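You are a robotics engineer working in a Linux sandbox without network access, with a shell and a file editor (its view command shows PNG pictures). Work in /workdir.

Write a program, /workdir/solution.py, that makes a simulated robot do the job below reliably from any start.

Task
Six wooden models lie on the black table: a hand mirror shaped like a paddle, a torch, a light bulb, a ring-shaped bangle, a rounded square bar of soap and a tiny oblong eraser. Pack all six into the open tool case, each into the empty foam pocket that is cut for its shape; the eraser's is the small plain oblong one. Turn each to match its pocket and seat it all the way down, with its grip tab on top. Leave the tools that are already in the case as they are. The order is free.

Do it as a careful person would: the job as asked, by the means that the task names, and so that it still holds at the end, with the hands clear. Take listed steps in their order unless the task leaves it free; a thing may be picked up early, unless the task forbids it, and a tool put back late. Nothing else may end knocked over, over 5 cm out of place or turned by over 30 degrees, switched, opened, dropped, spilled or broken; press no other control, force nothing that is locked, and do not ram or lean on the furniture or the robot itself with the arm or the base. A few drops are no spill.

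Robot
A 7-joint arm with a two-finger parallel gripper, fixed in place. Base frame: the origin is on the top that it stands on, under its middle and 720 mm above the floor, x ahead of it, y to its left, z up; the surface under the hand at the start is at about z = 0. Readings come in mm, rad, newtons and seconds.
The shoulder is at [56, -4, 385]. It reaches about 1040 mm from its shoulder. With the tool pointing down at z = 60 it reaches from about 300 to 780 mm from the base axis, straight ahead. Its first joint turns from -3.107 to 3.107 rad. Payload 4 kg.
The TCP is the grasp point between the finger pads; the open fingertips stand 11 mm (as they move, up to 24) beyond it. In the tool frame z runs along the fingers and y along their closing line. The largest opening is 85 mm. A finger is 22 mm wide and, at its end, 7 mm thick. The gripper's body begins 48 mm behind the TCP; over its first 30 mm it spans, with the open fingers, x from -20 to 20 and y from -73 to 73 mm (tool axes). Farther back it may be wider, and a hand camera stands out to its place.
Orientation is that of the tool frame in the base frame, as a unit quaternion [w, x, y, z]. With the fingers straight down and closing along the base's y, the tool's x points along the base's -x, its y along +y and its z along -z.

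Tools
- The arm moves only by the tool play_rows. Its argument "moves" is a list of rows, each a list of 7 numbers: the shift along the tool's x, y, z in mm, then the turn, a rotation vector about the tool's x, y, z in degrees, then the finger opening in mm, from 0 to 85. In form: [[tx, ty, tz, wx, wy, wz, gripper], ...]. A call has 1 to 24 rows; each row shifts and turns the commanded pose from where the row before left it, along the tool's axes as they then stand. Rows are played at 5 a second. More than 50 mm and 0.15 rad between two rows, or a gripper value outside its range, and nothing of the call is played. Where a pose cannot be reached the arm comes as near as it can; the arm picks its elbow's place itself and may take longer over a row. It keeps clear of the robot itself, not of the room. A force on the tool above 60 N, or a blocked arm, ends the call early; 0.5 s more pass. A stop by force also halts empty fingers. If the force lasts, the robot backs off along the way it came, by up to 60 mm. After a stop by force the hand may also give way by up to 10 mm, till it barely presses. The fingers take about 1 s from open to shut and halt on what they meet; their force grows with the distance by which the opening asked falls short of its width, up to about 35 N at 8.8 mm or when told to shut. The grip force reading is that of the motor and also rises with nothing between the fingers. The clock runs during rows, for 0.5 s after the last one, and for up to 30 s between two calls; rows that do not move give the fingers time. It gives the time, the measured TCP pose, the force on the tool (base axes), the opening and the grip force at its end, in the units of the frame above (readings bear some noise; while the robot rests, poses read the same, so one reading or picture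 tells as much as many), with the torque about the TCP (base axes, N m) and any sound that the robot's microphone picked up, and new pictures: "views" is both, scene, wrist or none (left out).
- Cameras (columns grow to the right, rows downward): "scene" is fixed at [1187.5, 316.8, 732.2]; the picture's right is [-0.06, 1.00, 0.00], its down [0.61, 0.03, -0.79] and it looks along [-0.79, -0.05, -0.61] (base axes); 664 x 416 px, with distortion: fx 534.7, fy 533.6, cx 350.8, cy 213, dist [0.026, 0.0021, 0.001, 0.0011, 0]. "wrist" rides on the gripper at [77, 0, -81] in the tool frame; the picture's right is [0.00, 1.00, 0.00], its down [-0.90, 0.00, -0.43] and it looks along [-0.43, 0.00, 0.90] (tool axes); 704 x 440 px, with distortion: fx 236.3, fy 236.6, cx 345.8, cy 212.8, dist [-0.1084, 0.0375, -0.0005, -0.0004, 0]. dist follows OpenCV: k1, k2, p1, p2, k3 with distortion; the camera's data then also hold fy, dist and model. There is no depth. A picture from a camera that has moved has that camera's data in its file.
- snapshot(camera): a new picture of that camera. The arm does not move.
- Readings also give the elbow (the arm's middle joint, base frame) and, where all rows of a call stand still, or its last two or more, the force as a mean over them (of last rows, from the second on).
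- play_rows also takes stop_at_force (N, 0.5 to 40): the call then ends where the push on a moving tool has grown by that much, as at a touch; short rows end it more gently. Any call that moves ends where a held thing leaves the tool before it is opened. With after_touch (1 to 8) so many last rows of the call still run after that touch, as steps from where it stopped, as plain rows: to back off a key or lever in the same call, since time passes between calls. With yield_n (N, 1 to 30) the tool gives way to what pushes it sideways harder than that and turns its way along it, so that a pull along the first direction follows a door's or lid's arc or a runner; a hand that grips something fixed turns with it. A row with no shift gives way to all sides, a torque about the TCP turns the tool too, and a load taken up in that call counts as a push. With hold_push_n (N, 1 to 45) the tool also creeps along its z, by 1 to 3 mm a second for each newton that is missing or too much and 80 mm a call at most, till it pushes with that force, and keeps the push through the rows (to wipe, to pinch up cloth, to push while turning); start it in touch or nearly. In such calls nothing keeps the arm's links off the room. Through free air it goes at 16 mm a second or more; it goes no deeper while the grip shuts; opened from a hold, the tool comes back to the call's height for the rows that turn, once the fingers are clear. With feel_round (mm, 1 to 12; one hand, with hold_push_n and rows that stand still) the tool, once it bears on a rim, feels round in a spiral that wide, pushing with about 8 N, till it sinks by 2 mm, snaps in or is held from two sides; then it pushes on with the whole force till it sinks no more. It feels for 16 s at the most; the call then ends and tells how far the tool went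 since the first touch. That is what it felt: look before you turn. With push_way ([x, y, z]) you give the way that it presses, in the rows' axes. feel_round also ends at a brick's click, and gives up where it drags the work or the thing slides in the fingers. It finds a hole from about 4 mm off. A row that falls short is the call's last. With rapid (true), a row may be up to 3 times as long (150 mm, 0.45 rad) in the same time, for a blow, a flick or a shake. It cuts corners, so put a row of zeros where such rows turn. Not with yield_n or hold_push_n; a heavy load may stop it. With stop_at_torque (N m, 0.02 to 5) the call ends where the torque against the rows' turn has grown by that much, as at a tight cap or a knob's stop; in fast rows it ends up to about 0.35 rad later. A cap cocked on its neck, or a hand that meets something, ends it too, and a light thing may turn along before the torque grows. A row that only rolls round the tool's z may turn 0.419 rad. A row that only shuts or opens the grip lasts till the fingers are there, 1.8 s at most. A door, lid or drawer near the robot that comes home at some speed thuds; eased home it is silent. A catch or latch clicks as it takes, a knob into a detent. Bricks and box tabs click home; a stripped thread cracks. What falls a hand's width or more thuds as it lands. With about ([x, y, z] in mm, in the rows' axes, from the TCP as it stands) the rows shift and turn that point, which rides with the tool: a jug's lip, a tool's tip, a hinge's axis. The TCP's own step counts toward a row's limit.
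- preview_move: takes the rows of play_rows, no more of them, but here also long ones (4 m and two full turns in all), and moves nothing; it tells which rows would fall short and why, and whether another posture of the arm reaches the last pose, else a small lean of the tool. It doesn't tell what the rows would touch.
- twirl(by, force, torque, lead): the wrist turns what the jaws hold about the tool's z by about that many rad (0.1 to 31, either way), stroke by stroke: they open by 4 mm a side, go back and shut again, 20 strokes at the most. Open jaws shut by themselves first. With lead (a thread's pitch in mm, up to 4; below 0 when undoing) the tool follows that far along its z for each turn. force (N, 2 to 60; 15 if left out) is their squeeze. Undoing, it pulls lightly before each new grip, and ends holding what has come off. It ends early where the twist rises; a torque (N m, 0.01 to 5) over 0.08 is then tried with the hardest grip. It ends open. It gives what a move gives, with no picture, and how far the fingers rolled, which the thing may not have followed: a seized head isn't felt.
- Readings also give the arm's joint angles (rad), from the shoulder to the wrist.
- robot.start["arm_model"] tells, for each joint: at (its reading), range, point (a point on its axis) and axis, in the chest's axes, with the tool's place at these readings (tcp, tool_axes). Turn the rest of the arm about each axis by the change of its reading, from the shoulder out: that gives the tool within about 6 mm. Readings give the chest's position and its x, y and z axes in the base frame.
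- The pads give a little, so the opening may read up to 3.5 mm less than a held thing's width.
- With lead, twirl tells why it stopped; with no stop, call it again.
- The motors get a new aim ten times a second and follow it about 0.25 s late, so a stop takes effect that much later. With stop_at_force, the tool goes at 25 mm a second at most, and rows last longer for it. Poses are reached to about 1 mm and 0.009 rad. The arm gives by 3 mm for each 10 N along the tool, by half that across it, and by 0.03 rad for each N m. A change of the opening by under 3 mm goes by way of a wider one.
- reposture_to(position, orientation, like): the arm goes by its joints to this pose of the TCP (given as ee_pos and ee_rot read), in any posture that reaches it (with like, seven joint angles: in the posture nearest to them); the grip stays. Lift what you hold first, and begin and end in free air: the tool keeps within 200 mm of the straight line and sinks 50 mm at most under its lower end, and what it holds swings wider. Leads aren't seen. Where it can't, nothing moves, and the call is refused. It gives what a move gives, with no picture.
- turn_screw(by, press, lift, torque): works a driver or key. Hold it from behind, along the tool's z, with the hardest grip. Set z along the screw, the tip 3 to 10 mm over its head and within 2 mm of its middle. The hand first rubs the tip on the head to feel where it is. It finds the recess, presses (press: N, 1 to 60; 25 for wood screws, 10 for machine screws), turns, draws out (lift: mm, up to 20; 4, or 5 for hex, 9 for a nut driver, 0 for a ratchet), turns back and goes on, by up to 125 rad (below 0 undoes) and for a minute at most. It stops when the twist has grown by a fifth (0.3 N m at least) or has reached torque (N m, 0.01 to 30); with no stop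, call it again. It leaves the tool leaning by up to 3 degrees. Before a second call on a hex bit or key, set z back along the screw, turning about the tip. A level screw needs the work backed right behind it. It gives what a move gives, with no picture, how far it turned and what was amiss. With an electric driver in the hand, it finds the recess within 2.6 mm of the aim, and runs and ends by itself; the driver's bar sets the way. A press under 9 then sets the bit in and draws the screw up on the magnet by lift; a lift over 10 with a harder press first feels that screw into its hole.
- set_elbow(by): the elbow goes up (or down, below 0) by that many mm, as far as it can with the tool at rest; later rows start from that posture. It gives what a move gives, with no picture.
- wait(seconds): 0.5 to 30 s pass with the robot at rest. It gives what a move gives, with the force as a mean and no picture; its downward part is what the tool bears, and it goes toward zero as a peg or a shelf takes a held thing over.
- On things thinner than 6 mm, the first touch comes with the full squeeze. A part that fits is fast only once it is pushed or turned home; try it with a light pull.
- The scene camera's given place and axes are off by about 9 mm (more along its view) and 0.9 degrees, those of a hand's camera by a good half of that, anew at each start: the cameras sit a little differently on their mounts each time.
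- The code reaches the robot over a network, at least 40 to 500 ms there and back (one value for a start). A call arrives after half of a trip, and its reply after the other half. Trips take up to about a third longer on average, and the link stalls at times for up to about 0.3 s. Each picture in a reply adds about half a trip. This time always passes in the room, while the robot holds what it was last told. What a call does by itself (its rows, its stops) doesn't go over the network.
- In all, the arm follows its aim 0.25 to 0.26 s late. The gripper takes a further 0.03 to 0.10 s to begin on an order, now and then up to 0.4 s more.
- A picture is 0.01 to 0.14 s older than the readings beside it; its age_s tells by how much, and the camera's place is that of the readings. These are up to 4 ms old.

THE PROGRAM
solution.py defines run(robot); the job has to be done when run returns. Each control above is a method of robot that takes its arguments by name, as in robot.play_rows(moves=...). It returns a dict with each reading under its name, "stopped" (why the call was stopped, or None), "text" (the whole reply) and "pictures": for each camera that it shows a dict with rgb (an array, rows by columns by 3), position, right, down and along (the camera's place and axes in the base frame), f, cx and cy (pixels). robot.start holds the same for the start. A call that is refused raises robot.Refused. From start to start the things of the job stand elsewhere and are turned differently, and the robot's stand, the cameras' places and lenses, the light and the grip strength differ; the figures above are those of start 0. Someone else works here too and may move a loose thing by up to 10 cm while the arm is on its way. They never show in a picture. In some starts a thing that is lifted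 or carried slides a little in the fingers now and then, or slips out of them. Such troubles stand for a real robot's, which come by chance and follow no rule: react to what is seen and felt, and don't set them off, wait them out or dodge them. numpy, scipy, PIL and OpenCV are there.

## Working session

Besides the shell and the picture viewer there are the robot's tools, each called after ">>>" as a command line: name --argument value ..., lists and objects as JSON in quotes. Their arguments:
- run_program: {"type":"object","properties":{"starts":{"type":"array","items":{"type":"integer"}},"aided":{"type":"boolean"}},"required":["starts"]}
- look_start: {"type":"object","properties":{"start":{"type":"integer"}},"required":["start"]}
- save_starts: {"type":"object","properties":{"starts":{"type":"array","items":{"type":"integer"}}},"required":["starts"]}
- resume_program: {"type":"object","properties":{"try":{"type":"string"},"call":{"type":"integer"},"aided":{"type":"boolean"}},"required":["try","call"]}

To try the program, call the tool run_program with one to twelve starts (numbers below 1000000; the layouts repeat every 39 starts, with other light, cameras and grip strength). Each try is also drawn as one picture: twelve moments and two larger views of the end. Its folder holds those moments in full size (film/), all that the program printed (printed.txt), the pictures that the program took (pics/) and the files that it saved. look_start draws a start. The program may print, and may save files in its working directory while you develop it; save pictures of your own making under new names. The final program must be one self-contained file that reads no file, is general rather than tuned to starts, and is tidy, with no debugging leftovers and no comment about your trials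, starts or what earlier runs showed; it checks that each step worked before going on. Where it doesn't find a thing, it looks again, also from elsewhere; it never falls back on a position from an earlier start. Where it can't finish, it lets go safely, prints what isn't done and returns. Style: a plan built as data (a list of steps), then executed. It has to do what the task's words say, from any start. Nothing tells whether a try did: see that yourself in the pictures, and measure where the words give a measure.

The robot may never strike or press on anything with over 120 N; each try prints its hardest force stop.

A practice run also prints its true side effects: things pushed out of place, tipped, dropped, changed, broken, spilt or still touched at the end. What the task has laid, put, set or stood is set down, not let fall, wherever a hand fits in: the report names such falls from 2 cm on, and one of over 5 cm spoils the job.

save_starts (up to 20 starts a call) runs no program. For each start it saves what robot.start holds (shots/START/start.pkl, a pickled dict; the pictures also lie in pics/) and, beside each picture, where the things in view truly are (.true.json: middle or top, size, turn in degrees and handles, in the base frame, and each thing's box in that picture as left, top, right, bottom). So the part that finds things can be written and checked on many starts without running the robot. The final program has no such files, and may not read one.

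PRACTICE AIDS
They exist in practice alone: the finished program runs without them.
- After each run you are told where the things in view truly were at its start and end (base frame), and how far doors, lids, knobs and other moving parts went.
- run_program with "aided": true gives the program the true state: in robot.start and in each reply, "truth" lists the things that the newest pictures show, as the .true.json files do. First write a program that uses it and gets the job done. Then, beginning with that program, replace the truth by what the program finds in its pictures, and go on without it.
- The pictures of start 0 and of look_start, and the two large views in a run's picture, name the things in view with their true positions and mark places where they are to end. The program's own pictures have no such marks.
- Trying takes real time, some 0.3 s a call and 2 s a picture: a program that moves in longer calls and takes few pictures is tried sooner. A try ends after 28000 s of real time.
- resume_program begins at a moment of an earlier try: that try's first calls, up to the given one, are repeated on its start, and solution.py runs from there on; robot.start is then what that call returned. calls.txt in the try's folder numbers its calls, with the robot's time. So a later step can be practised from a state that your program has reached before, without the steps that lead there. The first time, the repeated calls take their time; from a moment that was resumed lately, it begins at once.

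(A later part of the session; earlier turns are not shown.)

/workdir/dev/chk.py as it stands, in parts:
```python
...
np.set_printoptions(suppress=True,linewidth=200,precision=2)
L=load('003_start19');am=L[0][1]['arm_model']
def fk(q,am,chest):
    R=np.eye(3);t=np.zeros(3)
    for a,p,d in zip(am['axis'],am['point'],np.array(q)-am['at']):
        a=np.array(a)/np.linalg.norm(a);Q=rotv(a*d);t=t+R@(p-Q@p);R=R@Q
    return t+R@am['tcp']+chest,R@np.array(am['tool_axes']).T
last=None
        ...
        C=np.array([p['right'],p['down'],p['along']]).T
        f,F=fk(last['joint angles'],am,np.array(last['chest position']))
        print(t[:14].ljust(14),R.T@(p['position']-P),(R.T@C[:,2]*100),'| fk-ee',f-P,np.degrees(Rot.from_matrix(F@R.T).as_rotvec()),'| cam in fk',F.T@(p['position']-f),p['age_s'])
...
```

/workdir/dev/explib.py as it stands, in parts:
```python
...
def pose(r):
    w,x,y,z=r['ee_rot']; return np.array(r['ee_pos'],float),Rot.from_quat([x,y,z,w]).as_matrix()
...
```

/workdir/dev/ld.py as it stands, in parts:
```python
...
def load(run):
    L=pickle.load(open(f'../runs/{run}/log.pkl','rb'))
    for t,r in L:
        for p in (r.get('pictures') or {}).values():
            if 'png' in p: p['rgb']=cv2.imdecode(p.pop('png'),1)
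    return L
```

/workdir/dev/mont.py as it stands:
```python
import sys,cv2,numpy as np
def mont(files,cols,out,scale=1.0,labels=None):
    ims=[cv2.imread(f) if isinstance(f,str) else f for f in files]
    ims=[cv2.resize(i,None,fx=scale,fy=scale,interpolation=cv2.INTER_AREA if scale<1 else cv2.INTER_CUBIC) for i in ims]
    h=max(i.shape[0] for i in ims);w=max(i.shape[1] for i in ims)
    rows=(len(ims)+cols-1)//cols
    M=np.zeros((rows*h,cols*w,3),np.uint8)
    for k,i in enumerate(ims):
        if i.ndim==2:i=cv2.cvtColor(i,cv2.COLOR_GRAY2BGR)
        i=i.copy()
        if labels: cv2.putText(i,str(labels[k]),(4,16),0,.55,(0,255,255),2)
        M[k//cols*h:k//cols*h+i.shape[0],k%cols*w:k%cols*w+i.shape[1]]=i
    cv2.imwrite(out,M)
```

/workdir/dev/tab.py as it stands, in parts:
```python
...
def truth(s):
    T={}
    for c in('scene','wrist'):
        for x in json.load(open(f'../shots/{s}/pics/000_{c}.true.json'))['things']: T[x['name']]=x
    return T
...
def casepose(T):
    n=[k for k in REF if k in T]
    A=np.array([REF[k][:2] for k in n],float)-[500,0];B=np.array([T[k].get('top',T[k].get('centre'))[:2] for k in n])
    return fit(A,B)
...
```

View /workdir/dev/m1.png

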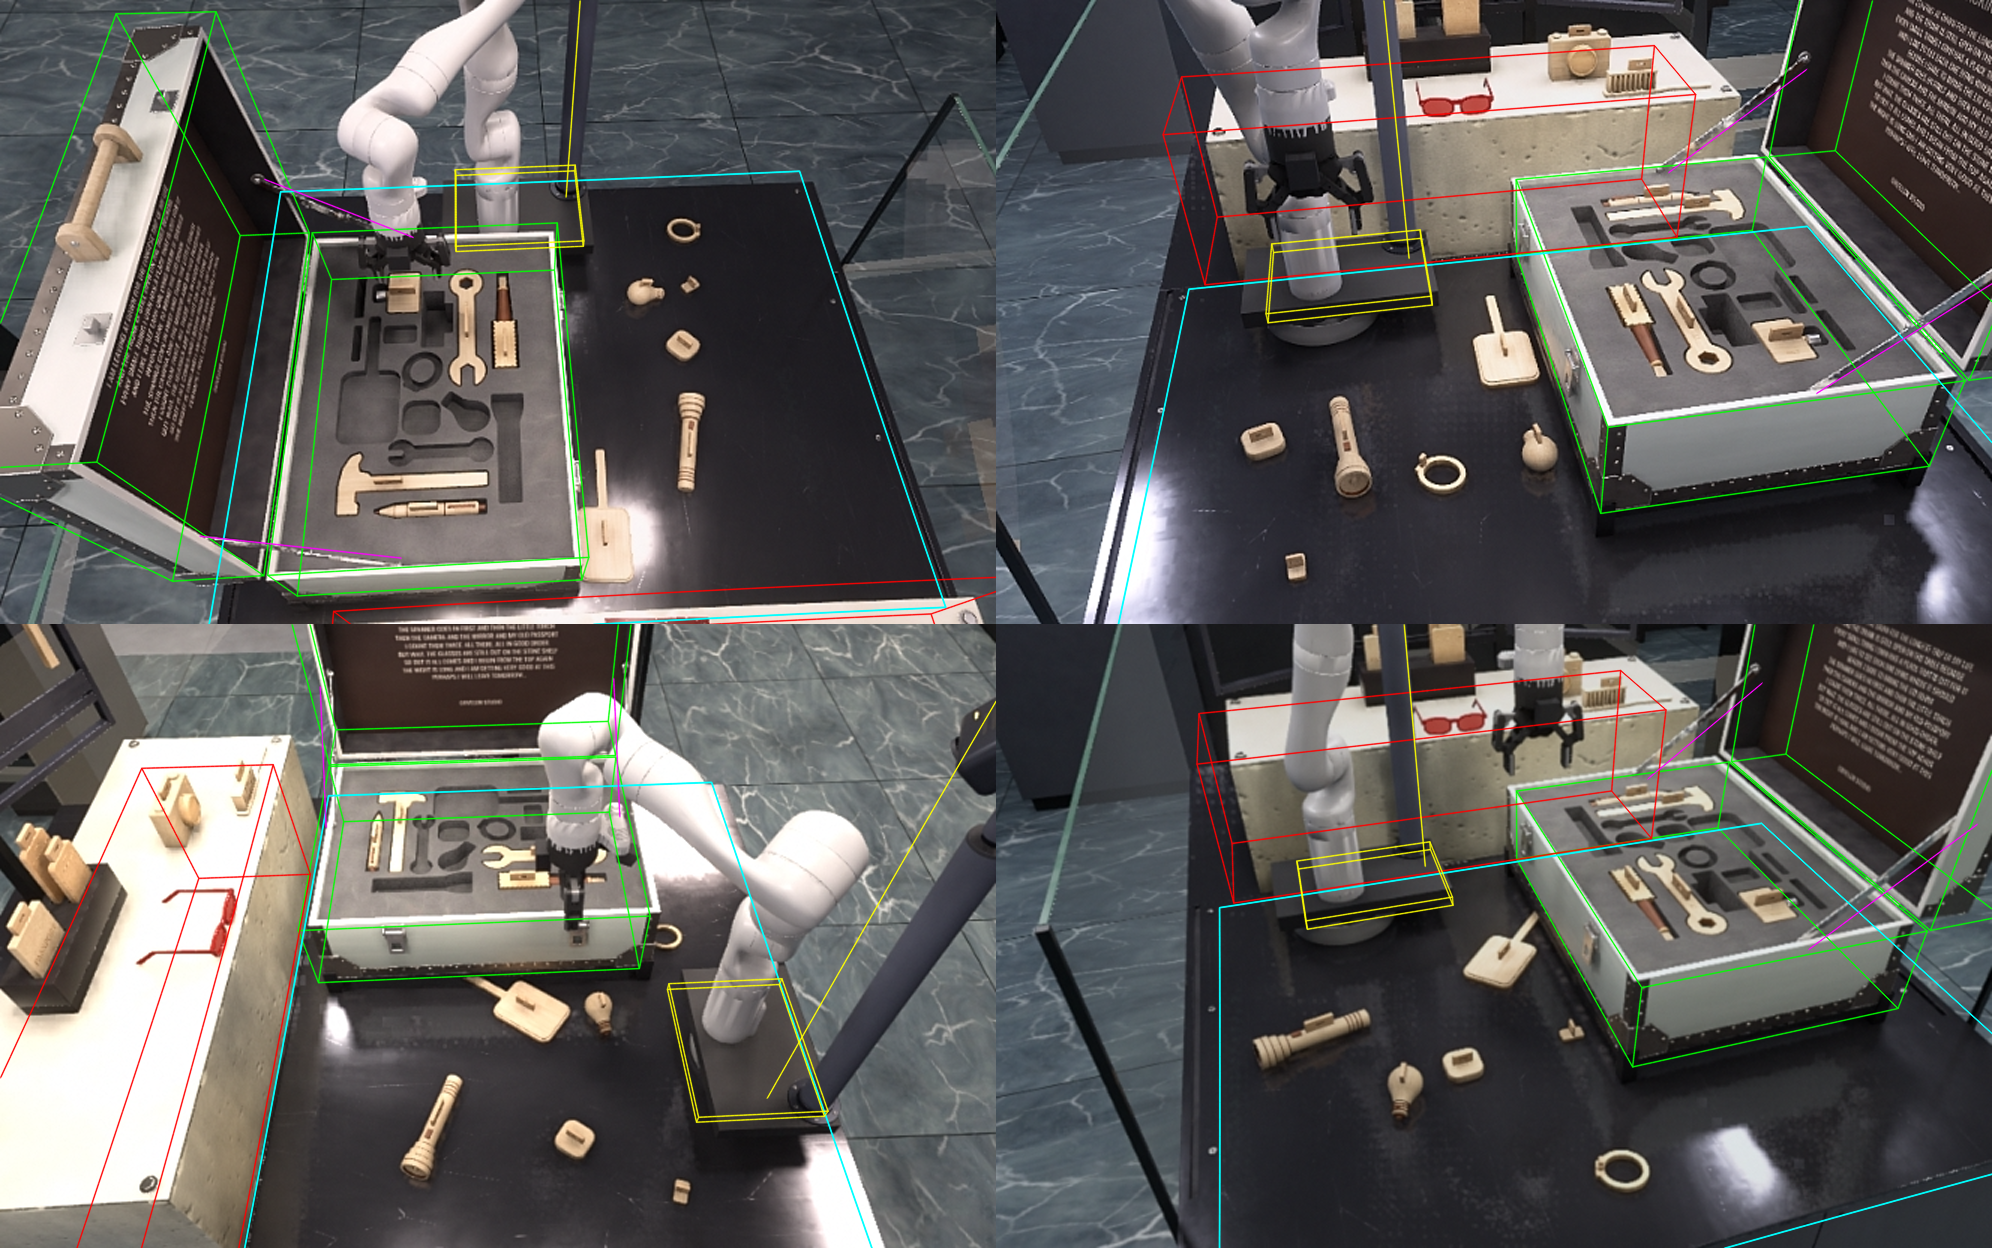

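```bash
cd /workdir/dev; cat > env2.py <<'E'
from tab import *
import cv2
from mont import mont
from explib import pose
def proj(p,P):
    d=np.array(P)-p['position'];z=d@p['along'];x=d@p['right']/z;y=d@p['down']/z;r=x*x+y*y;k=1+p['dist'][0]*r+p['dist'][1]*r*r
    return np.stack([p['cx']+p['f']*x*k,p['cy']+p['fy']*y*k],-1),z
def tri(obs,case):
    A=np.zeros((3,3));b=np.zeros(3)
    for s,u,v in obs:
        p=pickle.load(open(f'../shots/{s}/start.pkl','rb'))['pictures']['scene']
        u=(u%996)/1.5;v=(v%624)/1.5
        x,y=cv2.undistortPoints(np.array([[[u,v]]]),np.array([[p['f'],0,p['cx']],[0,p['fy'],p['cy']],[0,0,1]]),p['dist'])[0,0]
        d=p['right']*x+p['down']*y+p['along'];d/=np.linalg.norm(d);o=p['position'].copy()
        if case:
            th,R,t=casepose(truth(s));o[:2]=R.T@(o[:2]-t);d[:2]=R.T@d[:2]
        M=np.eye(3)-np.outer(d,d);A+=M;b+=M@o
    return np.linalg.solve(A,b).round()
print('pole',tri([(4,1398,243),(9,815,1098),(3,570,190),(11,1412,860)],0))
print('plate fl',tri([(4,1438,293),(9,712,1133),(11,1456,893)],0),'fr',tri([(4,1243,306),(9,682,970),(11,1277,922)],0),'bl',tri([(9,843,1130),(4,1425,232)],0))
print('shelf',tri([(4,1202,140),(9,172,1200),(11,1228,763)],1),tri([(4,1740,95),(9,291,737),(11,1700,712)],1))
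print('glass',tri([(3,955,97),(11,1045,928)],1))
ims=[]
for s in (5,10,7,4,11,6,2,15):
    d=pickle.load(open(f'../shots/{s}/start.pkl','rb'));p=d['pictures']['scene'];P,R=pose(d)
    u,z=proj(p,P+R@[0,0,-120]);k=1.25*z/p['f']
    M=np.array([[k,0,200-u[0]*k],[0,k,220-u[1]*k]]);im=cv2.warpAffine((255*(p['rgb'][...,::-1]/255)**.6).astype(np.uint8),M,(400,420),flags=cv2.INTER_CUBIC)
    for v,c in [([0,0,0],(255,255,0)),([77,0,-81],(0,0,255)),([-77,0,-81],(0,255,255)),([0,0,-150],(255,255,0)),([0,0,-200],(255,255,0)),([0,73,-63],(0,255,0)),([0,-73,-63],(255,0,255)),([-77,0,-150],(0,255,255)),([77,0,-150],(0,0,255)),([0,77,-200],(0,255,0)),([0,-77,-200],(255,0,255))]:
        w=M@[*proj(p,P+R@v)[0],1];cv2.circle(im,(int(w[0]),int(w[1])),3,c,-1)
    ims.append(im);print(s,d['joint angles'][6])
mont(ims,4,'m1.png')
E
python env2.py
```

```text
pole [-80. 155.  72.]
plate fl [104. 207.  85.] fr [  89. -148.   83.] bl [-133.  206.   68.]
shelf [402. 832. 335.] [ 402. -178.  333.]
glass [-359.  989.  497.]
5 2.431
10 -2.29
7 2.396
4 2.679
11 2.225
6 2.407
2 2.683
15 -2.623
```

View /workdir/dev/m1.png

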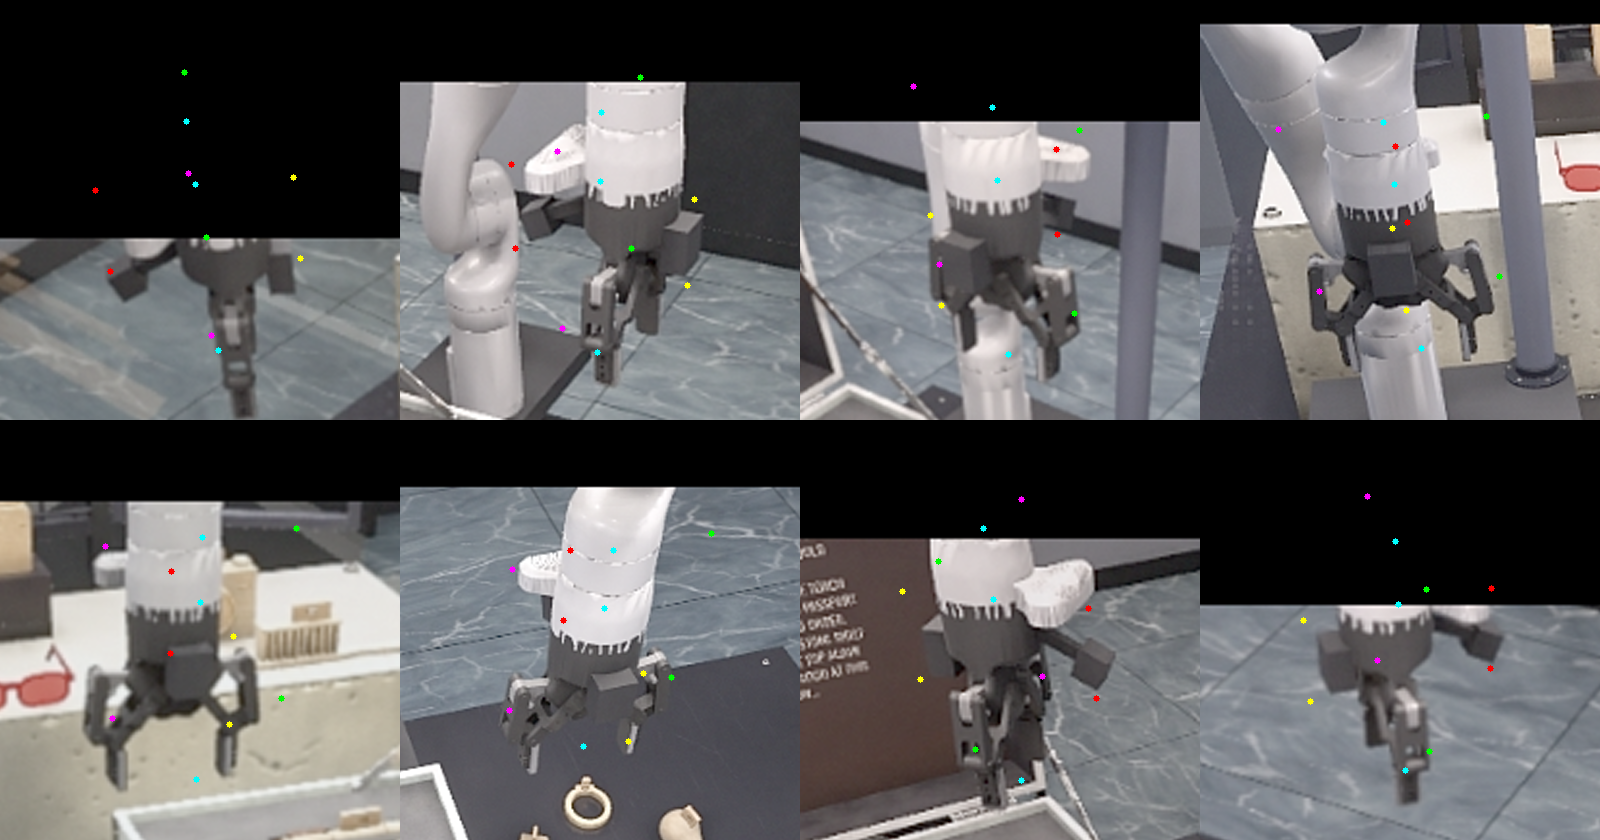

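```bash
mkdir -p /workdir/dev/src; cd /workdir/dev; cat > src/a_head.py <<'E'
"""Pack six wooden models into the foam pockets of a tool case.

Lengths are in mm and angles in rad. A pose is a 4 x 4 matrix. The case's frame has its origin
on the table below the foam, x along the hinge and y from the lid towards the latches.
"""
import itertools
from dataclasses import dataclass, field

import cv2
import numpy as np
from scipy.spatial.transform import Rotation


# ---------------------------------------------------------------------------------- geometry

def pose(shift=(0, 0, 0), turn=(0, 0, 0)):
    """The pose with this origin and this rotation vector or matrix."""
    result = np.eye(4)
    result[:3, :3] = turn if np.ndim(turn) == 2 else cv2.Rodrigues(np.array(turn, float))[0]
    result[:3, 3] = shift
    return result


def flat_pose(x, y, yaw, z=0.0):
    return pose((x, y, z), (0, 0, yaw))


def inverse(frame):
    return pose(-frame[:3, :3].T @ frame[:3, 3], frame[:3, :3].T)


def apply(frame, points):
    return np.asarray(points, float) @ frame[:3, :3].T + frame[:3, 3]


def shifted(frame, shift):
    return pose(shift) @ frame


def raised(frame, height):
    return shifted(frame, (0, 0, height))


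def turn_vector(matrix):
    return Rotation.from_matrix(matrix[..., :3, :3]).as_rotvec()


def yaw_of(frame):
    return np.arctan2(frame[1, 0], frame[0, 0])


def tilt_of(frame):
    return np.arccos(np.clip(frame[2, 2], -1, 1))


def length(vectors):
    return np.linalg.norm(vectors, axis=-1)


def unit(vectors):
    vectors = np.asarray(vectors, float)
    return vectors / np.maximum(length(vectors), 1e-9)[..., None]


def difference(a, b):
    """Distance and angle between two poses."""
    return length(a[:3, 3] - b[:3, 3]), length(turn_vector(inverse(a) @ b))


def box_distance(points, low, high):
    """Signed distance from an axis-aligned box."""
    outside = np.maximum(np.asarray(low) - points, points - np.asarray(high))
    return length(np.maximum(outside, 0)) + np.minimum(outside.max(-1), 0)


def rod_distance(points, a, b, radius):
    a, along = np.asarray(a, float), np.subtract(b, a)
    share = np.clip((points - a) @ along / (along @ along), 0, 1)
    return length(points - a - share[..., None] * along) - radius


TOOL_DOWN = pose(turn=(0, np.pi, 0))

E
cat > src/d_arm.py <<'E'

# ------------------------------------------------------------------------ kinematics and room

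STAND = ((-135, -150, -50), (108, 210, 88))
POST = ((-80, 155, 0), (-80, 155, 1500), 38)
COLUMN = ((60, 0, 0), (60, 0, 385), 60)
CASE_BODY = ((-330, -236, 48), (354, 272, 222))
CASE_FIXTURES = [
    ((-330, -400, 215), (354, -236, 780)),      # lid
    ((-192, 265, 130), (-142, 284, 215)),       # latches
    ((168, 265, 130), (218, 284, 215)),
    ((-335, -236, -50), (-290, 275, 50)),       # trestles
    ((314, -236, -50), (359, 275, 50)),
    ((400, -190, -50), (750, 845, 338)),        # shelf beyond the case
    ((440, -190, 338), (750, 845, 520)),        # things on the shelf
    ((-380, 975, -50), (750, 1000, 520)),       # glass screen
]
CASE_STAYS = [((x, -27, 215), (x, -275, 410), 12) for x in (-311, 336)]
CASE_CONTENT = ((-250, -170, 200), (290, 190, 240))

HAND_BALLS = np.array(
    [(0, y, z, 21) for y in (-46, -23, 0, 23, 46) for z in (-42, -62)]
    + [(0, y, -20, 17) for y in (-28, 28)]
    + [(0, 0, -95, 40), (0, 0, -125, 44), (0, 0, -160, 46), (0, 0, -195, 46), (0, 0, -230, 48),
       (0, 0, -265, 52), (-45, 0, -88, 28), (-45, 0, -112, 28), (85, 0, -98, 24),
       (58, 0, -120, 18), (60, -28, -160, 25), (60, 28, -160, 25), (60, 0, -160, 25)], float)
FINGER_BALLS = np.array([(0, y, z, 12) for y in (-16, 16) for z in (-4, 12)], float)


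class Room:
    """Distances from everything that the arm must keep off."""

    def __init__(self, case):
        self.to_case = inverse(case)

    def from_fixtures(self, points):
        local = apply(self.to_case, points)
        return np.min([box_distance(points, *STAND), rod_distance(points, *POST)]
                      + [box_distance(local, *box) for box in CASE_FIXTURES]
                      + [rod_distance(local, *rod) for rod in CASE_STAYS], axis=0)

    def from_case(self, points):
        return box_distance(apply(self.to_case, points), *CASE_BODY)

    def from_all(self, points, floor=0.0):
        content = box_distance(apply(self.to_case, points), *CASE_CONTENT)
        return np.min([self.from_fixtures(points), self.from_case(points), content,
                       points[..., 2] - floor], axis=0)


def axis_turns(axis, angles):
    cross = np.cross(np.eye(3), axis)
    angles = np.asarray(angles)[:, None, None]
    return np.eye(3) + np.sin(angles) * cross + (1 - np.cos(angles)) * (cross @ cross)


def carry(frames, points):
    """The same points in each of many frames."""
    return points @ frames[:, :3, :3].transpose(0, 2, 1) + frames[:, None, :3, 3]


class Kinematics:
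    """The arm's geometry; every method works on many postures at once."""

    SWIVELS = (0, 0.35, -0.35, 0.7, -0.7, 1.1, -1.1)

    def __init__(self, start):
        model = start["arm_model"]
        chest = pose(start["chest position"], np.array(start["chest axes"]).T)
        self.zero = np.array(model["at"])
        self.low, self.high = np.array(model["range"]).T
        self.points = apply(chest, model["point"])
        self.axes = unit(np.array(model["axis"]) @ chest[:3, :3].T)
        self.tool = chest @ pose(model["tcp"], np.array(model["tool_axes"]).T)
        tools, points, _ = self.forward(np.zeros((1, 7)))
        self.upright = tools[0, :3, :3]
        self.shoulder = np.array([*points[0, 0, :2], points[0, 1, 2]])
        self.upper, self.fore, self.hand = np.diff([*points[0, 1::2, 2], tools[0, 2, 3]])

    def forward(self, joints):
        """Tool poses, and a point on each joint's axis with that axis."""
        turn, shift = np.tile(np.eye(3), (len(joints), 1, 1)), np.zeros((len(joints), 3))
        points, axes = [], []
        for point, axis, angles in zip(self.points, self.axes, (joints - self.zero).T):
            points.append(shift + turn @ point)
            axes.append(turn @ axis)
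            turn = turn @ axis_turns(axis, angles)
            shift = points[-1] - turn @ point
        frames = np.tile(np.eye(4), (len(joints), 1, 1))
        frames[:, :3, :3], frames[:, :3, 3] = turn, shift
        return frames @ self.tool, np.stack(points, 1), np.stack(axes, 1)

    def follow(self, joints, targets, rounds=6):
        """The nearby postures that reach the targets, and whether they do."""
        for count in range(rounds + 1):
            tools, points, axes = self.forward(joints)
            twist = 0.5 * np.cross(tools[:, :3, :3], targets[..., :3, :3], axis=-2).sum(-1)
            error = np.hstack([targets[..., :3, 3] - tools[:, :3, 3], 300 * twist])
            if count == rounds:
                return joints, length(error) < 1
            rates = np.concatenate([np.cross(axes, tools[:, None, :3, 3] - points), 300 * axes], 2)
            gram = rates.transpose(0, 2, 1) @ rates + 25 * np.eye(6)
            step = (rates @ np.linalg.solve(gram, error[..., None]))[..., 0]
            joints = joints + step / np.maximum(1, np.abs(step).max(1, keepdims=True) / 0.5)

    def postures(self, targets):
        """Elbow-up postures for the targets, and the index of the target that each reaches."""
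        index = np.repeat(np.arange(len(targets)), 2 * len(self.SWIVELS))
        q3, flip = np.tile(list(itertools.product(self.SWIVELS, (1, -1))), (len(targets), 1)).T
        goals = np.asarray(targets)[index]
        wrist = goals[:, :3, 3] - self.hand * goals[:, :3, 2] - self.shoulder
        bend = (length(wrist) ** 2 - self.upper ** 2 - self.fore ** 2) / (2 * self.upper * self.fore)
        q4 = np.arccos(np.clip(bend, -1, 1))
        ahead, aside = self.fore * np.sin(q4) * np.array([np.cos(q3), -np.sin(q3)])
        reach = np.sqrt(np.maximum(length(wrist[:, :2]) ** 2 - aside ** 2, 1))
        q2 = np.arctan2(reach, wrist[:, 2]) - np.arctan2(ahead, self.upper + self.fore * np.cos(q4))
        q1 = np.arctan2(wrist[:, 1], wrist[:, 0]) - np.arctan2(aside, reach)
        _, y, z = np.eye(3)
        forearm = axis_turns(z, q1) @ axis_turns(y, q2) @ axis_turns(z, -q3) @ axis_turns(y, q4)
        rest = forearm.transpose(0, 2, 1) @ goals[:, :3, :3] @ self.upright.T
        q5 = -np.arctan2(flip * rest[:, 1, 2], flip * rest[:, 0, 2])
        q6 = flip * np.arccos(np.clip(rest[:, 2, 2], -1, 1))
        q7 = -np.arctan2(flip * rest[:, 2, 1], -flip * rest[:, 2, 0])
        joints = np.stack([q1, q2, q3, q4, q5, q6, q7], 1)
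        near = (bend < 1) & (self.slack(joints) > -0.05)
        joints, good = self.follow(joints[near], goals[near], 4)
        good &= self.slack(joints) > 0.03
        return joints[good], index[near][good]

    def slack(self, joints):
        """How far the nearest joint is from its end."""
        return np.minimum(joints - self.low, self.high - joints).min(-1)

    def strain(self, joints):
        """A cost that grows near the joints' ends, near singular postures and with a swung elbow."""
        room = np.minimum(joints - self.low, self.high - joints)
        return (8 * (np.maximum(0.5 - room, 0) ** 2).sum(1) + 0.3 * joints[:, 2] ** 2
                + 8 * np.maximum(0.4 - np.abs(joints[:, 5]), 0) ** 2)

    def link_clearance(self, joints, room):
        """The least distance of the upper arm, forearm and wrist from the room and the column."""
        tools, points, _ = self.forward(joints)
        shares = np.linspace(0.2, 1, 5)[:, None]
        links = np.concatenate([points[:, [a]] + shares * (points[:, [a + 2]] - points[:, [a]])
                                for a in (1, 3)], 1)
        radii = np.array([60, 52, 52, 60, 72, 58, 48, 48, 54, 62])
        hand = rod_distance(carry(tools, HAND_BALLS[:, :3]), *COLUMN) - HAND_BALLS[:, 3]
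        return np.minimum((room.from_all(links) - radii).min(1), hand.min(1))

E
cat > exp2.py <<'E'

import pickle
def rpose(r):
    w,x,y,z=r['ee_rot']; return pose(r['ee_pos'],Rotation.from_quat([x,y,z,w]).as_matrix())
CAM=pose((77,0,-81),np.array([[0,1,0],[-.9028,0,-.43],[-.43,0,.9028]]).T)
def view_tool(target,dist,az,lean,side=0,pitch=.25):
    T=flat_pose(0,0,az)@TOOL_DOWN@pose(turn=(0,lean,0))@pose(turn=(side,0,0))
    loc=CAM[:3,3]+dist*np.array([-np.sin(pitch),0,np.cos(pitch)])
    return shifted(T,np.array(target)-apply(T,loc))
class X:
    def __init__(s,robot,case):
        s.robot=robot;s.r=robot.start;s.log=[('start',s.r)];s.k=Kinematics(s.r);s.room=Room(case);s.T={x['name']:x for x in s.r['truth']}
    def clear(s,Q):
        T=s.k.forward(Q)[0];B=np.vstack([HAND_BALLS,FINGER_BALLS*[1,3,1,1]])
        return np.minimum(s.k.link_clearance(Q,s.room),(s.room.from_all(carry(T,B[:,:3]),s.floor)-B[:,3]).min(1))
    floor=0
    def go(s,T,tag=''):
        q0=np.array(s.r['joint angles']);Q,_=s.k.postures([T])
        if not len(Q): print(tag,'no ik');return False
        c=s.k.strain(Q)+.3*np.abs(Q-q0).max(1)
        for q in Q[np.argsort(c)]:
            if s.clear(np.linspace(q0,q,25))[1:].min()>8: break
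        else: print(tag,'no path');return False
        x,y,z,w=Rotation.from_matrix(T[:3,:3]).as_quat()
        try: r=s.robot.reposture_to(position=T[:3,3].tolist(),orientation=[w,x,y,z],like=q.tolist())
        except s.robot.Refused as e: print(tag,'refused',e,q0,q.round(2));return False
        r2=s.robot.play_rows(moves=[[0,0,0,0,0,0,s.g]]*2,views='wrist')
        print(tag,'dt',round(r['time_s']-s.r['time_s'],1),'dq',np.abs(q-q0).max().round(2),'qerr',(r['joint angles']-q).round(2),'err',np.round(difference(rpose(r),T),3),np.round(difference(rpose(r2),T),3),r['stopped'])
        if len(s.log)==1: print(r['text'])
        s.r=r2;s.log.append((tag,r2));return True
    g=85
    def save(s):
        for t,r in s.log:
            for p in (r.get('pictures') or {}).values():
                if 'rgb' in p: p['png']=cv2.imencode('.png',p.pop('rgb'))[1]
        pickle.dump([(t,dict(r)) for t,r in s.log],open('log.pkl','wb'))
def run(robot):
    T={x['name']:x for x in robot.start['truth']};m=T['mirror pocket']
    case=flat_pose(*m['top'][:2],np.radians(m['yaw']))@flat_pose(6,97,0)
    x=X(robot,case)
    try:
        for tx,ty,d,az,lean,side in [(0,40,330,.6,0,0),(0,40,330,1.5,0,0),(0,40,330,2.4,0,0),(0,40,330,3.14,0,0),(0,40,300,3.14,.5,0),(0,40,300,4,0,0),(0,40,300,4.7,0,0),(0,40,280,4.7,-.4,0),
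              (-150,-40,200,4.7,0,0),(-150,120,200,4.7,0,0),(-30,120,200,4.7,0,0),(-30,-40,190,4.7,0,0),(50,-60,190,4.7,0,0),(70,40,190,4.7,0,0),(150,140,200,4.7,0,0),(190,20,200,4.7,0,0),
              (150,120,200,3.14,0.3,0),(50,30,190,3.14,0.2,0),(-60,-30,190,3.14,0.2,0),(0,100,400,3.14,0,0)]:
            x.go(view_tool(apply(case,(tx,ty,205)),d,az+yaw_of(case),lean,side,.15),'case')
        for n in ['wooden hand mirror','wooden torch','wooden soap bar','wooden eraser','wooden light bulb','wooden bangle']:
            c=np.array(T[n]['centre']);a0=np.arctan2(c[1],c[0]-60)
            d={'wooden hand mirror':215,'wooden torch':200,'wooden light bulb':190}.get(n,170)
            x.floor=T[n]['size'][2]-10
            x.go(view_tool(c,420,a0+2.6,0),n)
            for az,lean,side in [(1.2,0,0),(1.2,-.35,0),(2.2,0.1,.5),(3.1,0.15,0),(3.1,.85,0),(4.1,0,-.5),(5,0,0),(5,-.35,0)]:
                x.go(view_tool(c,d,a0+az,lean,side,.15),n)
            x.go(view_tool(c,420,a0+3.6,0),n)
        x.go(view_tool(apply(case,(-200,100,205)),300,yaw_of(case)+3.14,0),'case')
        for g in (60,40,25,7,0):
            x.g=g;x.go(view_tool(apply(case,(0,60,205)),220,yaw_of(case)+3.14,0.45),'gap')
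    finally: x.save()
E
cat src/a_head.py src/d_arm.py exp2.py > ../solution.py; cd ..; python -c "
from solution import *
import time
d=pickle.load(open('shots/14/start.pkl','rb'));k=Kinematics(d);print(k.shoulder,k.upper,k.fore,k.hand,k.forward(np.zeros((1,7))))
t=time.time();Q,i=k.postures([view_tool((500,0,205),300,a,0) for a in np.linspace(0,6,100)]);print(time.time()-t,len(Q));print(Q[i==30].round(2))
"
```

```text
[ 5.990e+01 -1.000e-01  3.848e+02] 420.821361921323 314.38472673267927 309.5000038393075 (array([[[-9.99999997e-01,  8.19623881e-05, -9.49148511e-05,
          5.96453240e+01],
        [-8.19636811e-05, -9.99999997e-01,  1.36146087e-05,
          1.21809326e+00],
        [-9.49137349e-05,  1.36223881e-05,  1.00000000e+00,
          1.42950609e+03],
        [ 0.00000000e+00,  0.00000000e+00,  0.00000000e+00,
          1.00000000e+00]]]), array([[[ 5.99000000e+01, -1.00000000e-01,  2.56500000e+02],
        [ 5.99374020e+01, -5.45337287e+00,  3.84800000e+02],
        [ 5.98707666e+01, -1.19087357e+01,  5.95255776e+02],
        [ 5.98260259e+01, -5.46758228e+00,  8.05621362e+02],
        [ 5.98589381e+01,  9.49181942e-01,  1.01412650e+03],
        [ 5.97957039e+01,  1.08862183e+00,  1.12000609e+03],
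        [ 5.97446019e+01,  1.21616702e+00,  1.28750609e+03]]]), array([[[ 0.00000000e+00,  0.00000000e+00,  1.00000000e+00],
        [ 6.89760434e-05,  9.99999998e-01,  0.00000000e+00],
        [-2.58369484e-06, -3.23990158e-06, -1.00000000e+00],
        [ 3.38305395e-05,  9.99999998e-01, -4.59415105e-05],
        [ 8.05915862e-06, -3.22212025e-05, -9.99999999e-01],
        [-6.61651240e-05,  9.99999997e-01, -3.12416932e-05],
        [ 9.49148506e-05, -1.36146087e-05, -9.99999995e-01]]]))
0.039427757263183594 1108
[[ 0.    0.32  0.    1.45 -0.    1.38 -1.33]
 [ 0.25  0.32  0.35  1.46 -0.11  1.38 -1.22]
 [-0.24  0.34 -0.35  1.44  0.12  1.38 -1.44]
 [ 0.49  0.36  0.7   1.47 -0.23  1.4  -1.1 ]
 [ 0.49  0.36  0.7   1.47  2.91 -1.4   2.04]
 [-0.46  0.4  -0.69  1.43  0.25  1.4  -1.56]
 [-0.46  0.4  -0.7   1.43 -2.89 -1.41  1.58]
 [ 0.72  0.46  1.12  1.47 -0.41  1.46 -0.92]
 [ 0.72  0.46  1.12  1.47  2.73 -1.46  2.22]
 [-0.65  0.52 -1.08  1.42  0.45  1.47 -1.74]
 [-0.65  0.52 -1.08  1.42 -2.69 -1.47  1.4 ]]
```

>>> run_program --starts '[3,6,27]' --aided true

```text
start 3: the program ran to its end; ended at 374 s after 141 calls; force stops 0; side effects: none; picture: runs/004_start3/film.png
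truly, at the start (base frame, mm): wooden hand mirror middle [708.0, 185.0, 18.0], turned -3.0 degrees; mirror pocket top [494.0, -246.0, 189.0], turned 0.0 degrees; wooden bangle middle [13.0, 456.0, 16.0], turned 170.0 degrees; bangle pocket top [486.0, -152.0, 191.0], turned 60.0 degrees; wooden eraser middle [177.0, 447.0, 16.0], turned -61.0 degrees; eraser pocket top [404.0, -197.0, 193.0], turned -90.0 degrees; wooden soap bar middle [341.0, 402.0, 20.0], turned -137.0 degrees; soap pocket top [580.0, -151.0, 185.0], turned -90.0 degrees; wooden light bulb middle [205.0, 336.0, 38.0], turned 97.0 degrees; bulb pocket top [571.0, -71.0, 165.0], turned -128.0 degrees; wooden torch middle [574.0, 374.0, 29.0], turned 168.0 degrees; torch pocket top [642.0, 6.0, 173.0], turned 180.0 degrees; large wooden spanner middle [388.0, -68.0, 211.0], turned 1.0 degrees; wooden perfume bottle middle [307.0, -204.0, 209.0], turned 92.0 degrees; perfume bottle cap middle [307.0, -241.0, 197.0], turned 90.0 degrees; wooden screwdriver middle [376.0, 5.0, 205.0], turned 180.0 degrees
truly, at the end (base frame, mm): wooden hand mirror middle [708.0, 185.0, 18.0], turned -3.0 degrees; mirror pocket top [494.0, -246.0, 189.0], turned 0.0 degrees; wooden bangle middle [13.0, 456.0, 16.0], turned 170.0 degrees; bangle pocket top [486.0, -152.0, 191.0], turned 60.0 degrees; wooden eraser middle [177.0, 447.0, 16.0], turned -61.0 degrees; eraser pocket top [404.0, -197.0, 193.0], turned -90.0 degrees; wooden soap bar middle [341.0, 402.0, 20.0], turned -137.0 degrees; soap pocket top [580.0, -151.0, 185.0], turned -90.0 degrees; wooden light bulb middle [186.0, 335.0, 35.0], turned 108.0 degrees; bulb pocket top [571.0, -71.0, 165.0], turned -128.0 degrees; wooden torch middle [574.0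, 374.0, 29.0], turned 168.0 degrees; torch pocket top [642.0, 6.0, 173.0], turned 180.0 degrees; large wooden spanner middle [388.0, -68.0, 211.0], turned 1.0 degrees; wooden screwdriver middle [376.0, 5.0, 205.0], turned 180.0 degrees; wooden perfume bottle middle [307.0, -204.0, 209.0], turned 92.0 degrees; tool case middle [513.0, -127.0, 135.0], turned -90.0 degrees
truly, parts that move: near stay arm turns from -4 (shut) to 175 (open) degrees: -0 at the start, -0 to -0 on the way, -0 at the end; near stay link turns from 0 (shut) to 178 (open) degrees: -0 at the start, -0 to -0 on the way, -0 at the end; far case latch turns from 0 (shut) to 176 (open) degrees: 176 at the start, 176 to 176 on the way, 176 at the end; far stay arm turns from -4 (shut) to 175 (open) degrees: -0 at the start, -0 to -0 on the way, -0 at the end; far stay link turns from 0 (shut) to 178 (open) degrees: -0 at the start, -0 to -0 on the way, -0 at the end; red sunglasses left temple turns from 88 (shut) to 0 (open) degrees: -0 at the start, -0 to -0 on the way, -0 at the end; near case latch turns from 0 (shut) to 176 (open) degrees: 176 at the start, 176 to 176 on the way, 176 at the end
0.02] err [0.524 0.003] [0.553 0.003] None
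wooden light bulb dt 4.4 dq 1.14 qerr [-0.01 -0.   -0.01  0.    0.01 -0.01 -0.01] err [0.512 0.003] [0.573 0.003] None
wooden light bulb dt 3.2 dq 0.77 qerr [-0.01 -0.   -0.01 -0.    0.02 -0.   -0.02] err [0.653 0.004] [0.537 0.004] None
wooden light bulb no ik
wooden light bulb dt 7.9 dq 2.35 qerr [ 0.01 -0.01  0.01 -0.   -0.02 -0.01  0.02] err [0.47  0.006] [0.472 0.006] None
wooden light bulb no ik
wooden light bulb no ik
wooden light bulb dt 4.6 dq 1.39 qerr [-0.01 -0.   -0.01  0.    0.    0.   -0.  ] err [0.339 0.004] [0.203 0.004] None
wooden light bulb dt 5.3 dq 1.39 qerr [ 0.01 -0.    0.01  0.   -0.   -0.    0.01] err [0.386 0.005] [0.464 0.005] None
wooden light bulb dt 4.1 dq 1.0 qerr [-0.04  0.   -0.05 -0.01  0.02  0.01 -0.02] err [0.372 0.005] [0.485 0.004] None
wooden bangle dt 3.8 dq 0.92 qerr [-0.02 -0.   -0.03  0.    0.02 -0.   -0.01] err [0.234 0.007] [0.428 0.007] None
wooden bangle dt 5.4 dq 1.52 qerr [ 0.01 -0.    0.02 -0.   -0.03  0.    0.03] err [0.239 0.004] [0.484 0.005] None
wooden bangle dt 2.5 dq 0.53 qerr [-0.   -0.   -0.01  0.    0.01 -0.   -0.02] err [0.595 0.004] [0.382 0.005] None
wooden bangle dt 4.0 dq 0.99 qerr [ 0.01 -0.    0.01 -0.    0.02  0.01 -0.03] err [0.527 0.006] [0.549 0.006] None
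wooden bangle dt 5.0 dq 1.32 qerr [ 0.   -0.01  0.01 -0.   -0.02 -0.01  0.02] err [0.338 0.007] [0.345 0.007] None
wooden bangle no ik
wooden bangle dt 3.2 dq 0.74 qerr [-0.   -0.   -0.   -0.   -0.01 -0.    0.01] err [0.587 0.003] [0.638 0.005] None
wooden bangle dt 9.7 dq 2.96 qerr [-0.    0.   -0.   -0.   -0.    0.01  0.01] err [0.677 0.003] [0.509 0.004] None
wooden bangle dt 3.3 dq 0.78 qerr [-0.01  0.   -0.01 -0.   -0.    0.01  0.01] err [0.477 0.006] [0.465 0.006] None
wooden bangle dt 3.5 dq 0.83 qerr [-0.02 -0.   -0.02  0.    0.01  0.   -0.01] err [0.642 0.003] [0.621 0.003] None
case dt 4.3 dq 1.24 qerr [ 0. -0.  0. -0. -0.  0.  0.] err [0.25  0.003] [0.321 0.004] None
gap dt 3.7 dq 0.89 qerr [ 0.25 -0.01  0.26  0.   -0.01  0.01  0.02] err [0.342 0.003] [0.186 0.003] None
gap dt 1.7 dq 0.26 qerr [ 0.25 -0.01  0.26  0.01 -0.01  0.01  0.02] err [0.186 0.003] [0.186 0.003] None
gap dt 1.8 dq 0.26 qerr [ 0.25 -0.01  0.26  0.01 -0.01  0.01  0.02] err [0.186 0.003] [0.186 0.003] None
gap dt 1.8 dq 0.26 qerr [ 0.25 -0.01  0.26  0.01 -0.01  0.01  0.02] err [0.186 0.003] [0.224 0.003] None
gap dt 1.7 dq 0.26 qerr [ 0.25 -0.01  0.26  0.01 -0.01  0.01  0.02] err [0.249 0.003] [0.249 0.003] None

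start 6: the program ran to its end; ended at 9 s after 2 calls; force stops 0; side effects: none; picture: runs/004_start6/film.png
truly, at the start (base frame, mm): wooden hand mirror middle [443.0, 461.0, 18.0], turned 177.0 degrees; mirror pocket top [494.0, -147.0, 189.0], turned 0.0 degrees; wooden bangle middle [122.0, 460.0, 16.0], turned -103.0 degrees; bangle pocket top [486.0, -52.0, 191.0], turned 60.0 degrees; wooden eraser middle [165.0, 359.0, 16.0], turned 64.0 degrees; eraser pocket top [404.0, -97.0, 193.0], turned -90.0 degrees; wooden soap bar middle [538.0, 576.0, 20.0], turned 70.0 degrees; soap pocket top [580.0, -51.0, 185.0], turned -90.0 degrees; wooden light bulb middle [230.0, 569.0, 38.0], turned 21.0 degrees; bulb pocket top [571.0, 29.0, 165.0], turned -128.0 degrees; wooden torch middle [680.0, 597.0, 29.0], turned 57.0 degrees; torch pocket top [642.0, 106.0, 173.0], turned 180.0 degrees; near case latch middle [333.0, 226.0, 168.0], turned to 176.0 degrees (shut 0.0, open 176.0); wooden screwdriver middle [376.0, 105.0, 205.0], turned 180.0 degrees; large wooden spanner middle [388.0, 32.0, 211.0], turned 1.0 degrees; far case latch middle [693.0, 226.0, 168.0], turned to 176.0 degrees (shut 0.0, open 176.0)
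truly, at the end (base frame, mm): wooden hand mirror middle [443.0, 461.0, 18.0], turned 177.0 degrees; mirror pocket top [494.0, -147.0, 189.0], turned 0.0 degrees; wooden bangle middle [122.0, 460.0, 16.0], turned -103.0 degrees; bangle pocket top [486.0, -52.0, 191.0], turned 60.0 degrees; wooden eraser middle [165.0, 359.0, 16.0], turned 64.0 degrees; eraser pocket top [404.0, -97.0, 193.0], turned -90.0 degrees; wooden soap bar middle [538.0, 576.0, 20.0], turned 70.0 degrees; soap pocket top [580.0, -51.0, 185.0], turned -90.0 degrees; wooden light bulb middle [230.0, 569.0, 38.0], turned 21.0 degrees; bulb pocket top [571.0, 29.0, 165.0], turned -128.0 degrees; wooden torch middle [680.0, 597.0, 29.0], turned 57.0 degrees; torch pocket top [642.0, 106.0, 173.0], turned 180.0 degrees; wooden screwdriver middle [376.0, 105.0, 205.0], turned 180.0 degrees; near case latch middle [333.0, 226.0, 168.0], turned to 176.0 degrees (shut 0.0, open 176.0); far case latch middle [693.0, 226.0, 168.0], turned to 176.0 degrees (shut 0.0, open 176.0); large wooden spanner middle [388.0, 32.0, 211.0], turned 1.0 degrees
truly, parts that move: near case latch turns from 0 (shut) to 176 (open) degrees: 176 at the start, 176 to 176 on the way, 176 at the end; far case latch turns from 0 (shut) to 176 (open) degrees: 176 at the start, 176 to 176 on the way, 176 at the end
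case dt 7.4 dq 3.09 qerr [-0.41  0.38 -0.48  0.73  1.7   2.01  2.07] err [267.287   2.464] [267.2     2.462] the arm was blocked (forearm on something outside); the commanded pose is now the measured one
time_s: 7.4
ee_pos: [505.5, 255.8, 542.8]
ee_rot: [-0.338, 0.528, 0.511, 0.588]
wrist_force: [0.7, -1.0, -0.5]
ft_torque: [-0.01, 0.0, 0.01]
finger_gap: 85.1
finger_force: 0.1
joint angles: [-0.983, 0.942, -1.564, 1.976, -0.958, 0.4, 2.251]
elbow: [235.5, -286.8, 637.6]
the forearm leant on something, up to 30 N
chest position: [0.0, -0.0, 384.9]
chest axes: [[1.0, 0.0, 0.0], [0.0, 1.0, 0.0], [0.0, 0.0, 1.0]]
stops so far: 1
stopped: the arm was blocked (forearm on something outside); the commanded pose is now the measured one
case no path
case no path
case no path
case no path
case no path
case no path
case no path
case no path
case no path
case no path
case no path
case no path
case no path
case no path
case no path
case no path
case no path
case no path
case no path
wooden hand mirror no path
wooden hand mirror no path
wooden hand mirror no path
wooden hand mirror no path
wooden hand mirror no path
wooden hand mirror no path
wooden hand mirror no path
wooden hand mirror no path
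wooden hand mirror no path
wooden hand mirror no path
wooden torch no ik
wooden torch no ik
wooden torch no ik
wooden torch no path
wooden torch no ik
wooden torch no path
wooden torch no path
wooden torch no ik
wooden torch no ik
wooden torch no ik
wooden soap bar no ik
wooden soap bar no ik
wooden soap bar no path
wooden soap bar no path
wooden soap bar no path
wooden soap bar no path
wooden soap bar no path
wooden soap bar no ik
wooden soap bar no path
wooden soap bar no ik
wooden eraser no path
wooden eraser no path
wooden eraser no path
wooden eraser no ik
wooden eraser no path
wooden eraser no ik
wooden eraser no ik
wooden eraser no path
wooden eraser no path
wooden eraser no path
wooden light bulb no path
wooden light bulb no path
wooden light bulb no path
wooden light bulb no path
wooden light bulb no path
wooden light bulb no path
wooden light bulb no path
wooden light bulb no path
wooden light bulb no path
wooden light bulb no path
wooden bangle no path
wooden bangle no path
wooden bangle no path
wooden bangle no path
wooden bangle no path
wooden bangle no ik
wooden bangle no path
wooden bangle no path
wooden bangle no path
wooden bangle no path
case no path
gap no path
gap no path
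gap no path
gap no path
gap no path

start 27: the program ran to its end; ended at 323 s after 116 calls; force stops 1, the hardest at 62 N; side effects: none; picture: runs/004_start27/film.png
truly, at the start (base frame, mm): wooden hand mirror middle [608.0, 304.0, 18.0], turned -61.0 degrees; mirror pocket top [494.0, -147.0, 189.0], turned 0.0 degrees; wooden bangle middle [296.0, 495.0, 16.0], turned 119.0 degrees; bangle pocket top [486.0, -52.0, 191.0], turned 60.0 degrees; wooden eraser middle [200.0, 348.0, 16.0], turned -130.0 degrees; eraser pocket top [404.0, -97.0, 193.0], turned -90.0 degrees; wooden soap bar middle [229.0, 637.0, 20.0], turned 76.0 degrees; soap pocket top [580.0, -51.0, 185.0], turned -90.0 degrees; wooden light bulb middle [295.0, 342.0, 38.0], turned 35.0 degrees; bulb pocket top [571.0, 29.0, 165.0], turned -128.0 degrees; wooden torch middle [490.0, 566.0, 29.0], turned -55.0 degrees; torch pocket top [642.0, 106.0, 173.0], turned 180.0 degrees; wooden screwdriver middle [376.0, 105.0, 205.0], turned 180.0 degrees; near case latch middle [333.0, 226.0, 168.0], turned to 176.0 degrees (shut 0.0, open 176.0); large wooden spanner middle [388.0, 32.0, 211.0], turned 1.0 degrees; wooden perfume bottle middle [307.0, -104.0, 209.0], turned 92.0 degrees
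truly, at the end (base frame, mm): wooden hand mirror middle [608.0, 304.0, 18.0], turned -61.0 degrees; mirror pocket top [493.0, -149.0, 189.0], turned 0.0 degrees; wooden bangle middle [296.0, 495.0, 16.0], turned 119.0 degrees; bangle pocket top [485.0, -55.0, 191.0], turned 60.0 degrees; wooden eraser middle [200.0, 348.0, 16.0], turned -130.0 degrees; eraser pocket top [403.0, -99.0, 193.0], turned -90.0 degrees; wooden soap bar middle [229.0, 637.0, 20.0], turned 76.0 degrees; soap pocket top [579.0, -53.0, 185.0], turned -90.0 degrees; wooden light bulb middle [295.0, 342.0, 38.0], turned 35.0 degrees; bulb pocket top [570.0, 27.0, 165.0], turned -128.0 degrees; wooden torch middle [490.0, 566.0, 29.0], turned -55.0 degrees; torch pocket top [641.0, 103.0, 173.0], turned -180.0 degrees; large wooden spanner middle [387.0, 30.0, 211.0], turned 1.0 degrees; wooden screwdriver middle [375.0, 103.0, 205.0], turned 180.0 degrees; wooden perfume bottle middle [306.0, -106.0, 209.0], turned 92.0 degrees; tool case middle [512.0, -30.0, 135.0], turned -90.0 degrees
truly, parts that move: near case latch turns from 0 (shut) to 176 (open) degrees: 176 at the start, 176 to 176 on the way, 176 at the end; near stay arm turns from -4 (shut) to 175 (open) degrees: -0 at the start, -0 to -0 on the way, -0 at the end; near stay link turns from 0 (shut) to 178 (open) degrees: -0 at the start, -0 to -0 on the way, -0 at the end; far case latch turns from 0 (shut) to 176 (open) degrees: 176 at the start, 176 to 176 on the way, 176 at the end; far stay arm turns from -4 (shut) to 175 (open) degrees: -0 at the start, -0 to -0 on the way, -0 at the end; far stay link turns from 0 (shut) to 178 (open) degrees: -0 at the start, -0 to -0 on the way, -0 at the end
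dq 2.84 qerr [-0.01 -0.   -0.02  0.    0.01 -0.   -0.01] err [0.316 0.007] [0.281 0.003] None
wooden light bulb dt 3.7 dq 0.94 qerr [ 0.01 -0.    0.02  0.   -0.01 -0.    0.01] err [0.564 0.002] [0.244 0.003] None
wooden light bulb dt 4.5 dq 1.2 qerr [-0.01 -0.   -0.01 -0.    0.01 -0.   -0.02] err [0.794 0.004] [0.643 0.004] None
wooden light bulb no path
wooden light bulb no ik
wooden light bulb no path
wooden light bulb no ik
wooden light bulb no ik
wooden light bulb dt 7.1 dq 2.04 qerr [ 0.   -0.    0.01 -0.   -0.01  0.    0.  ] err [0.462 0.005] [0.479 0.005] None
wooden light bulb dt 2.5 dq 0.55 qerr [-0.02  0.   -0.03  0.    0.01 -0.01 -0.01] err [0.677 0.005] [0.329 0.005] None
wooden light bulb dt 9.0 dq 2.65 qerr [-0.02  0.   -0.03  0.    0.01 -0.   -0.02] err [0.247 0.005] [0.377 0.003] None
wooden bangle dt 3.4 dq 0.81 qerr [-0.01  0.   -0.03 -0.    0.02  0.   -0.01] err [0.681 0.003] [0.16  0.004] None
wooden bangle dt 4.6 dq 1.22 qerr [-0.    0.   -0.01 -0.01  0.02  0.   -0.02] err [0.473 0.007] [0.43  0.004] None
wooden bangle dt 2.3 dq 0.43 qerr [ 0.   -0.    0.01  0.   -0.    0.    0.  ] err [0.158 0.004] [0.16  0.004] None
wooden bangle dt 4.7 dq 1.28 qerr [-0.01 -0.   -0.01  0.   -0.01  0.01  0.01] err [0.489 0.004] [0.18  0.004] None
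wooden bangle dt 3.5 dq 0.81 qerr [ 0.01 -0.    0.02  0.   -0.02 -0.01  0.01] err [0.361 0.004] [0.285 0.002] None
wooden bangle no path
wooden bangle dt 4.6 dq 1.2 qerr [-0.02  0.01 -0.03  0.    0.01  0.02  0.  ] err [0.478 0.005] [0.399 0.003] None
wooden bangle dt 5.3 dq 1.48 qerr [ 0.01  0.    0.01  0.   -0.02 -0.    0.01] err [0.216 0.002] [0.288 0.002] None
wooden bangle dt 2.9 dq 0.75 qerr [-0.   -0.   -0.01 -0.    0.01  0.   -0.01] err [0.414 0.001] [0.526 0.002] None
wooden bangle dt 10.7 dq 2.28 qerr [-0.03  0.01 -0.05 -0.01  0.03  0.01 -0.02] err [0.391 0.003] [0.485 0.003] None
case dt 3.4 dq 0.91 qerr [ 0.01 -0.01  0.02  0.   -0.   -0.    0.  ] err [0.851 0.008] [0.479 0.005] None
gap dt 3.8 dq 0.95 qerr [ 0.22 -0.01  0.21  0.01  0.01 -0.   -0.02] err [0.637 0.004] [0.731 0.004] None
gap dt 1.3 dq 0.14 qerr [-0.14  0.   -0.14 -0.    0.01 -0.   -0.02] err [0.731 0.004] [0.731 0.004] None
gap dt 1.4 dq 0.14 qerr [-0.14  0.   -0.14 -0.    0.01 -0.   -0.02] err [0.731 0.004] [0.731 0.004] None
gap dt 1.4 dq 0.14 qerr [-0.14  0.   -0.14 -0.    0.01 -0.   -0.02] err [0.731 0.004] [0.731 0.004] None
gap dt 1.4 dq 0.14 qerr [-0.14  0.   -0.14 -0.    0.01 -0.   -0.02] err [0.731 0.004] [0.731 0.004] None
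```

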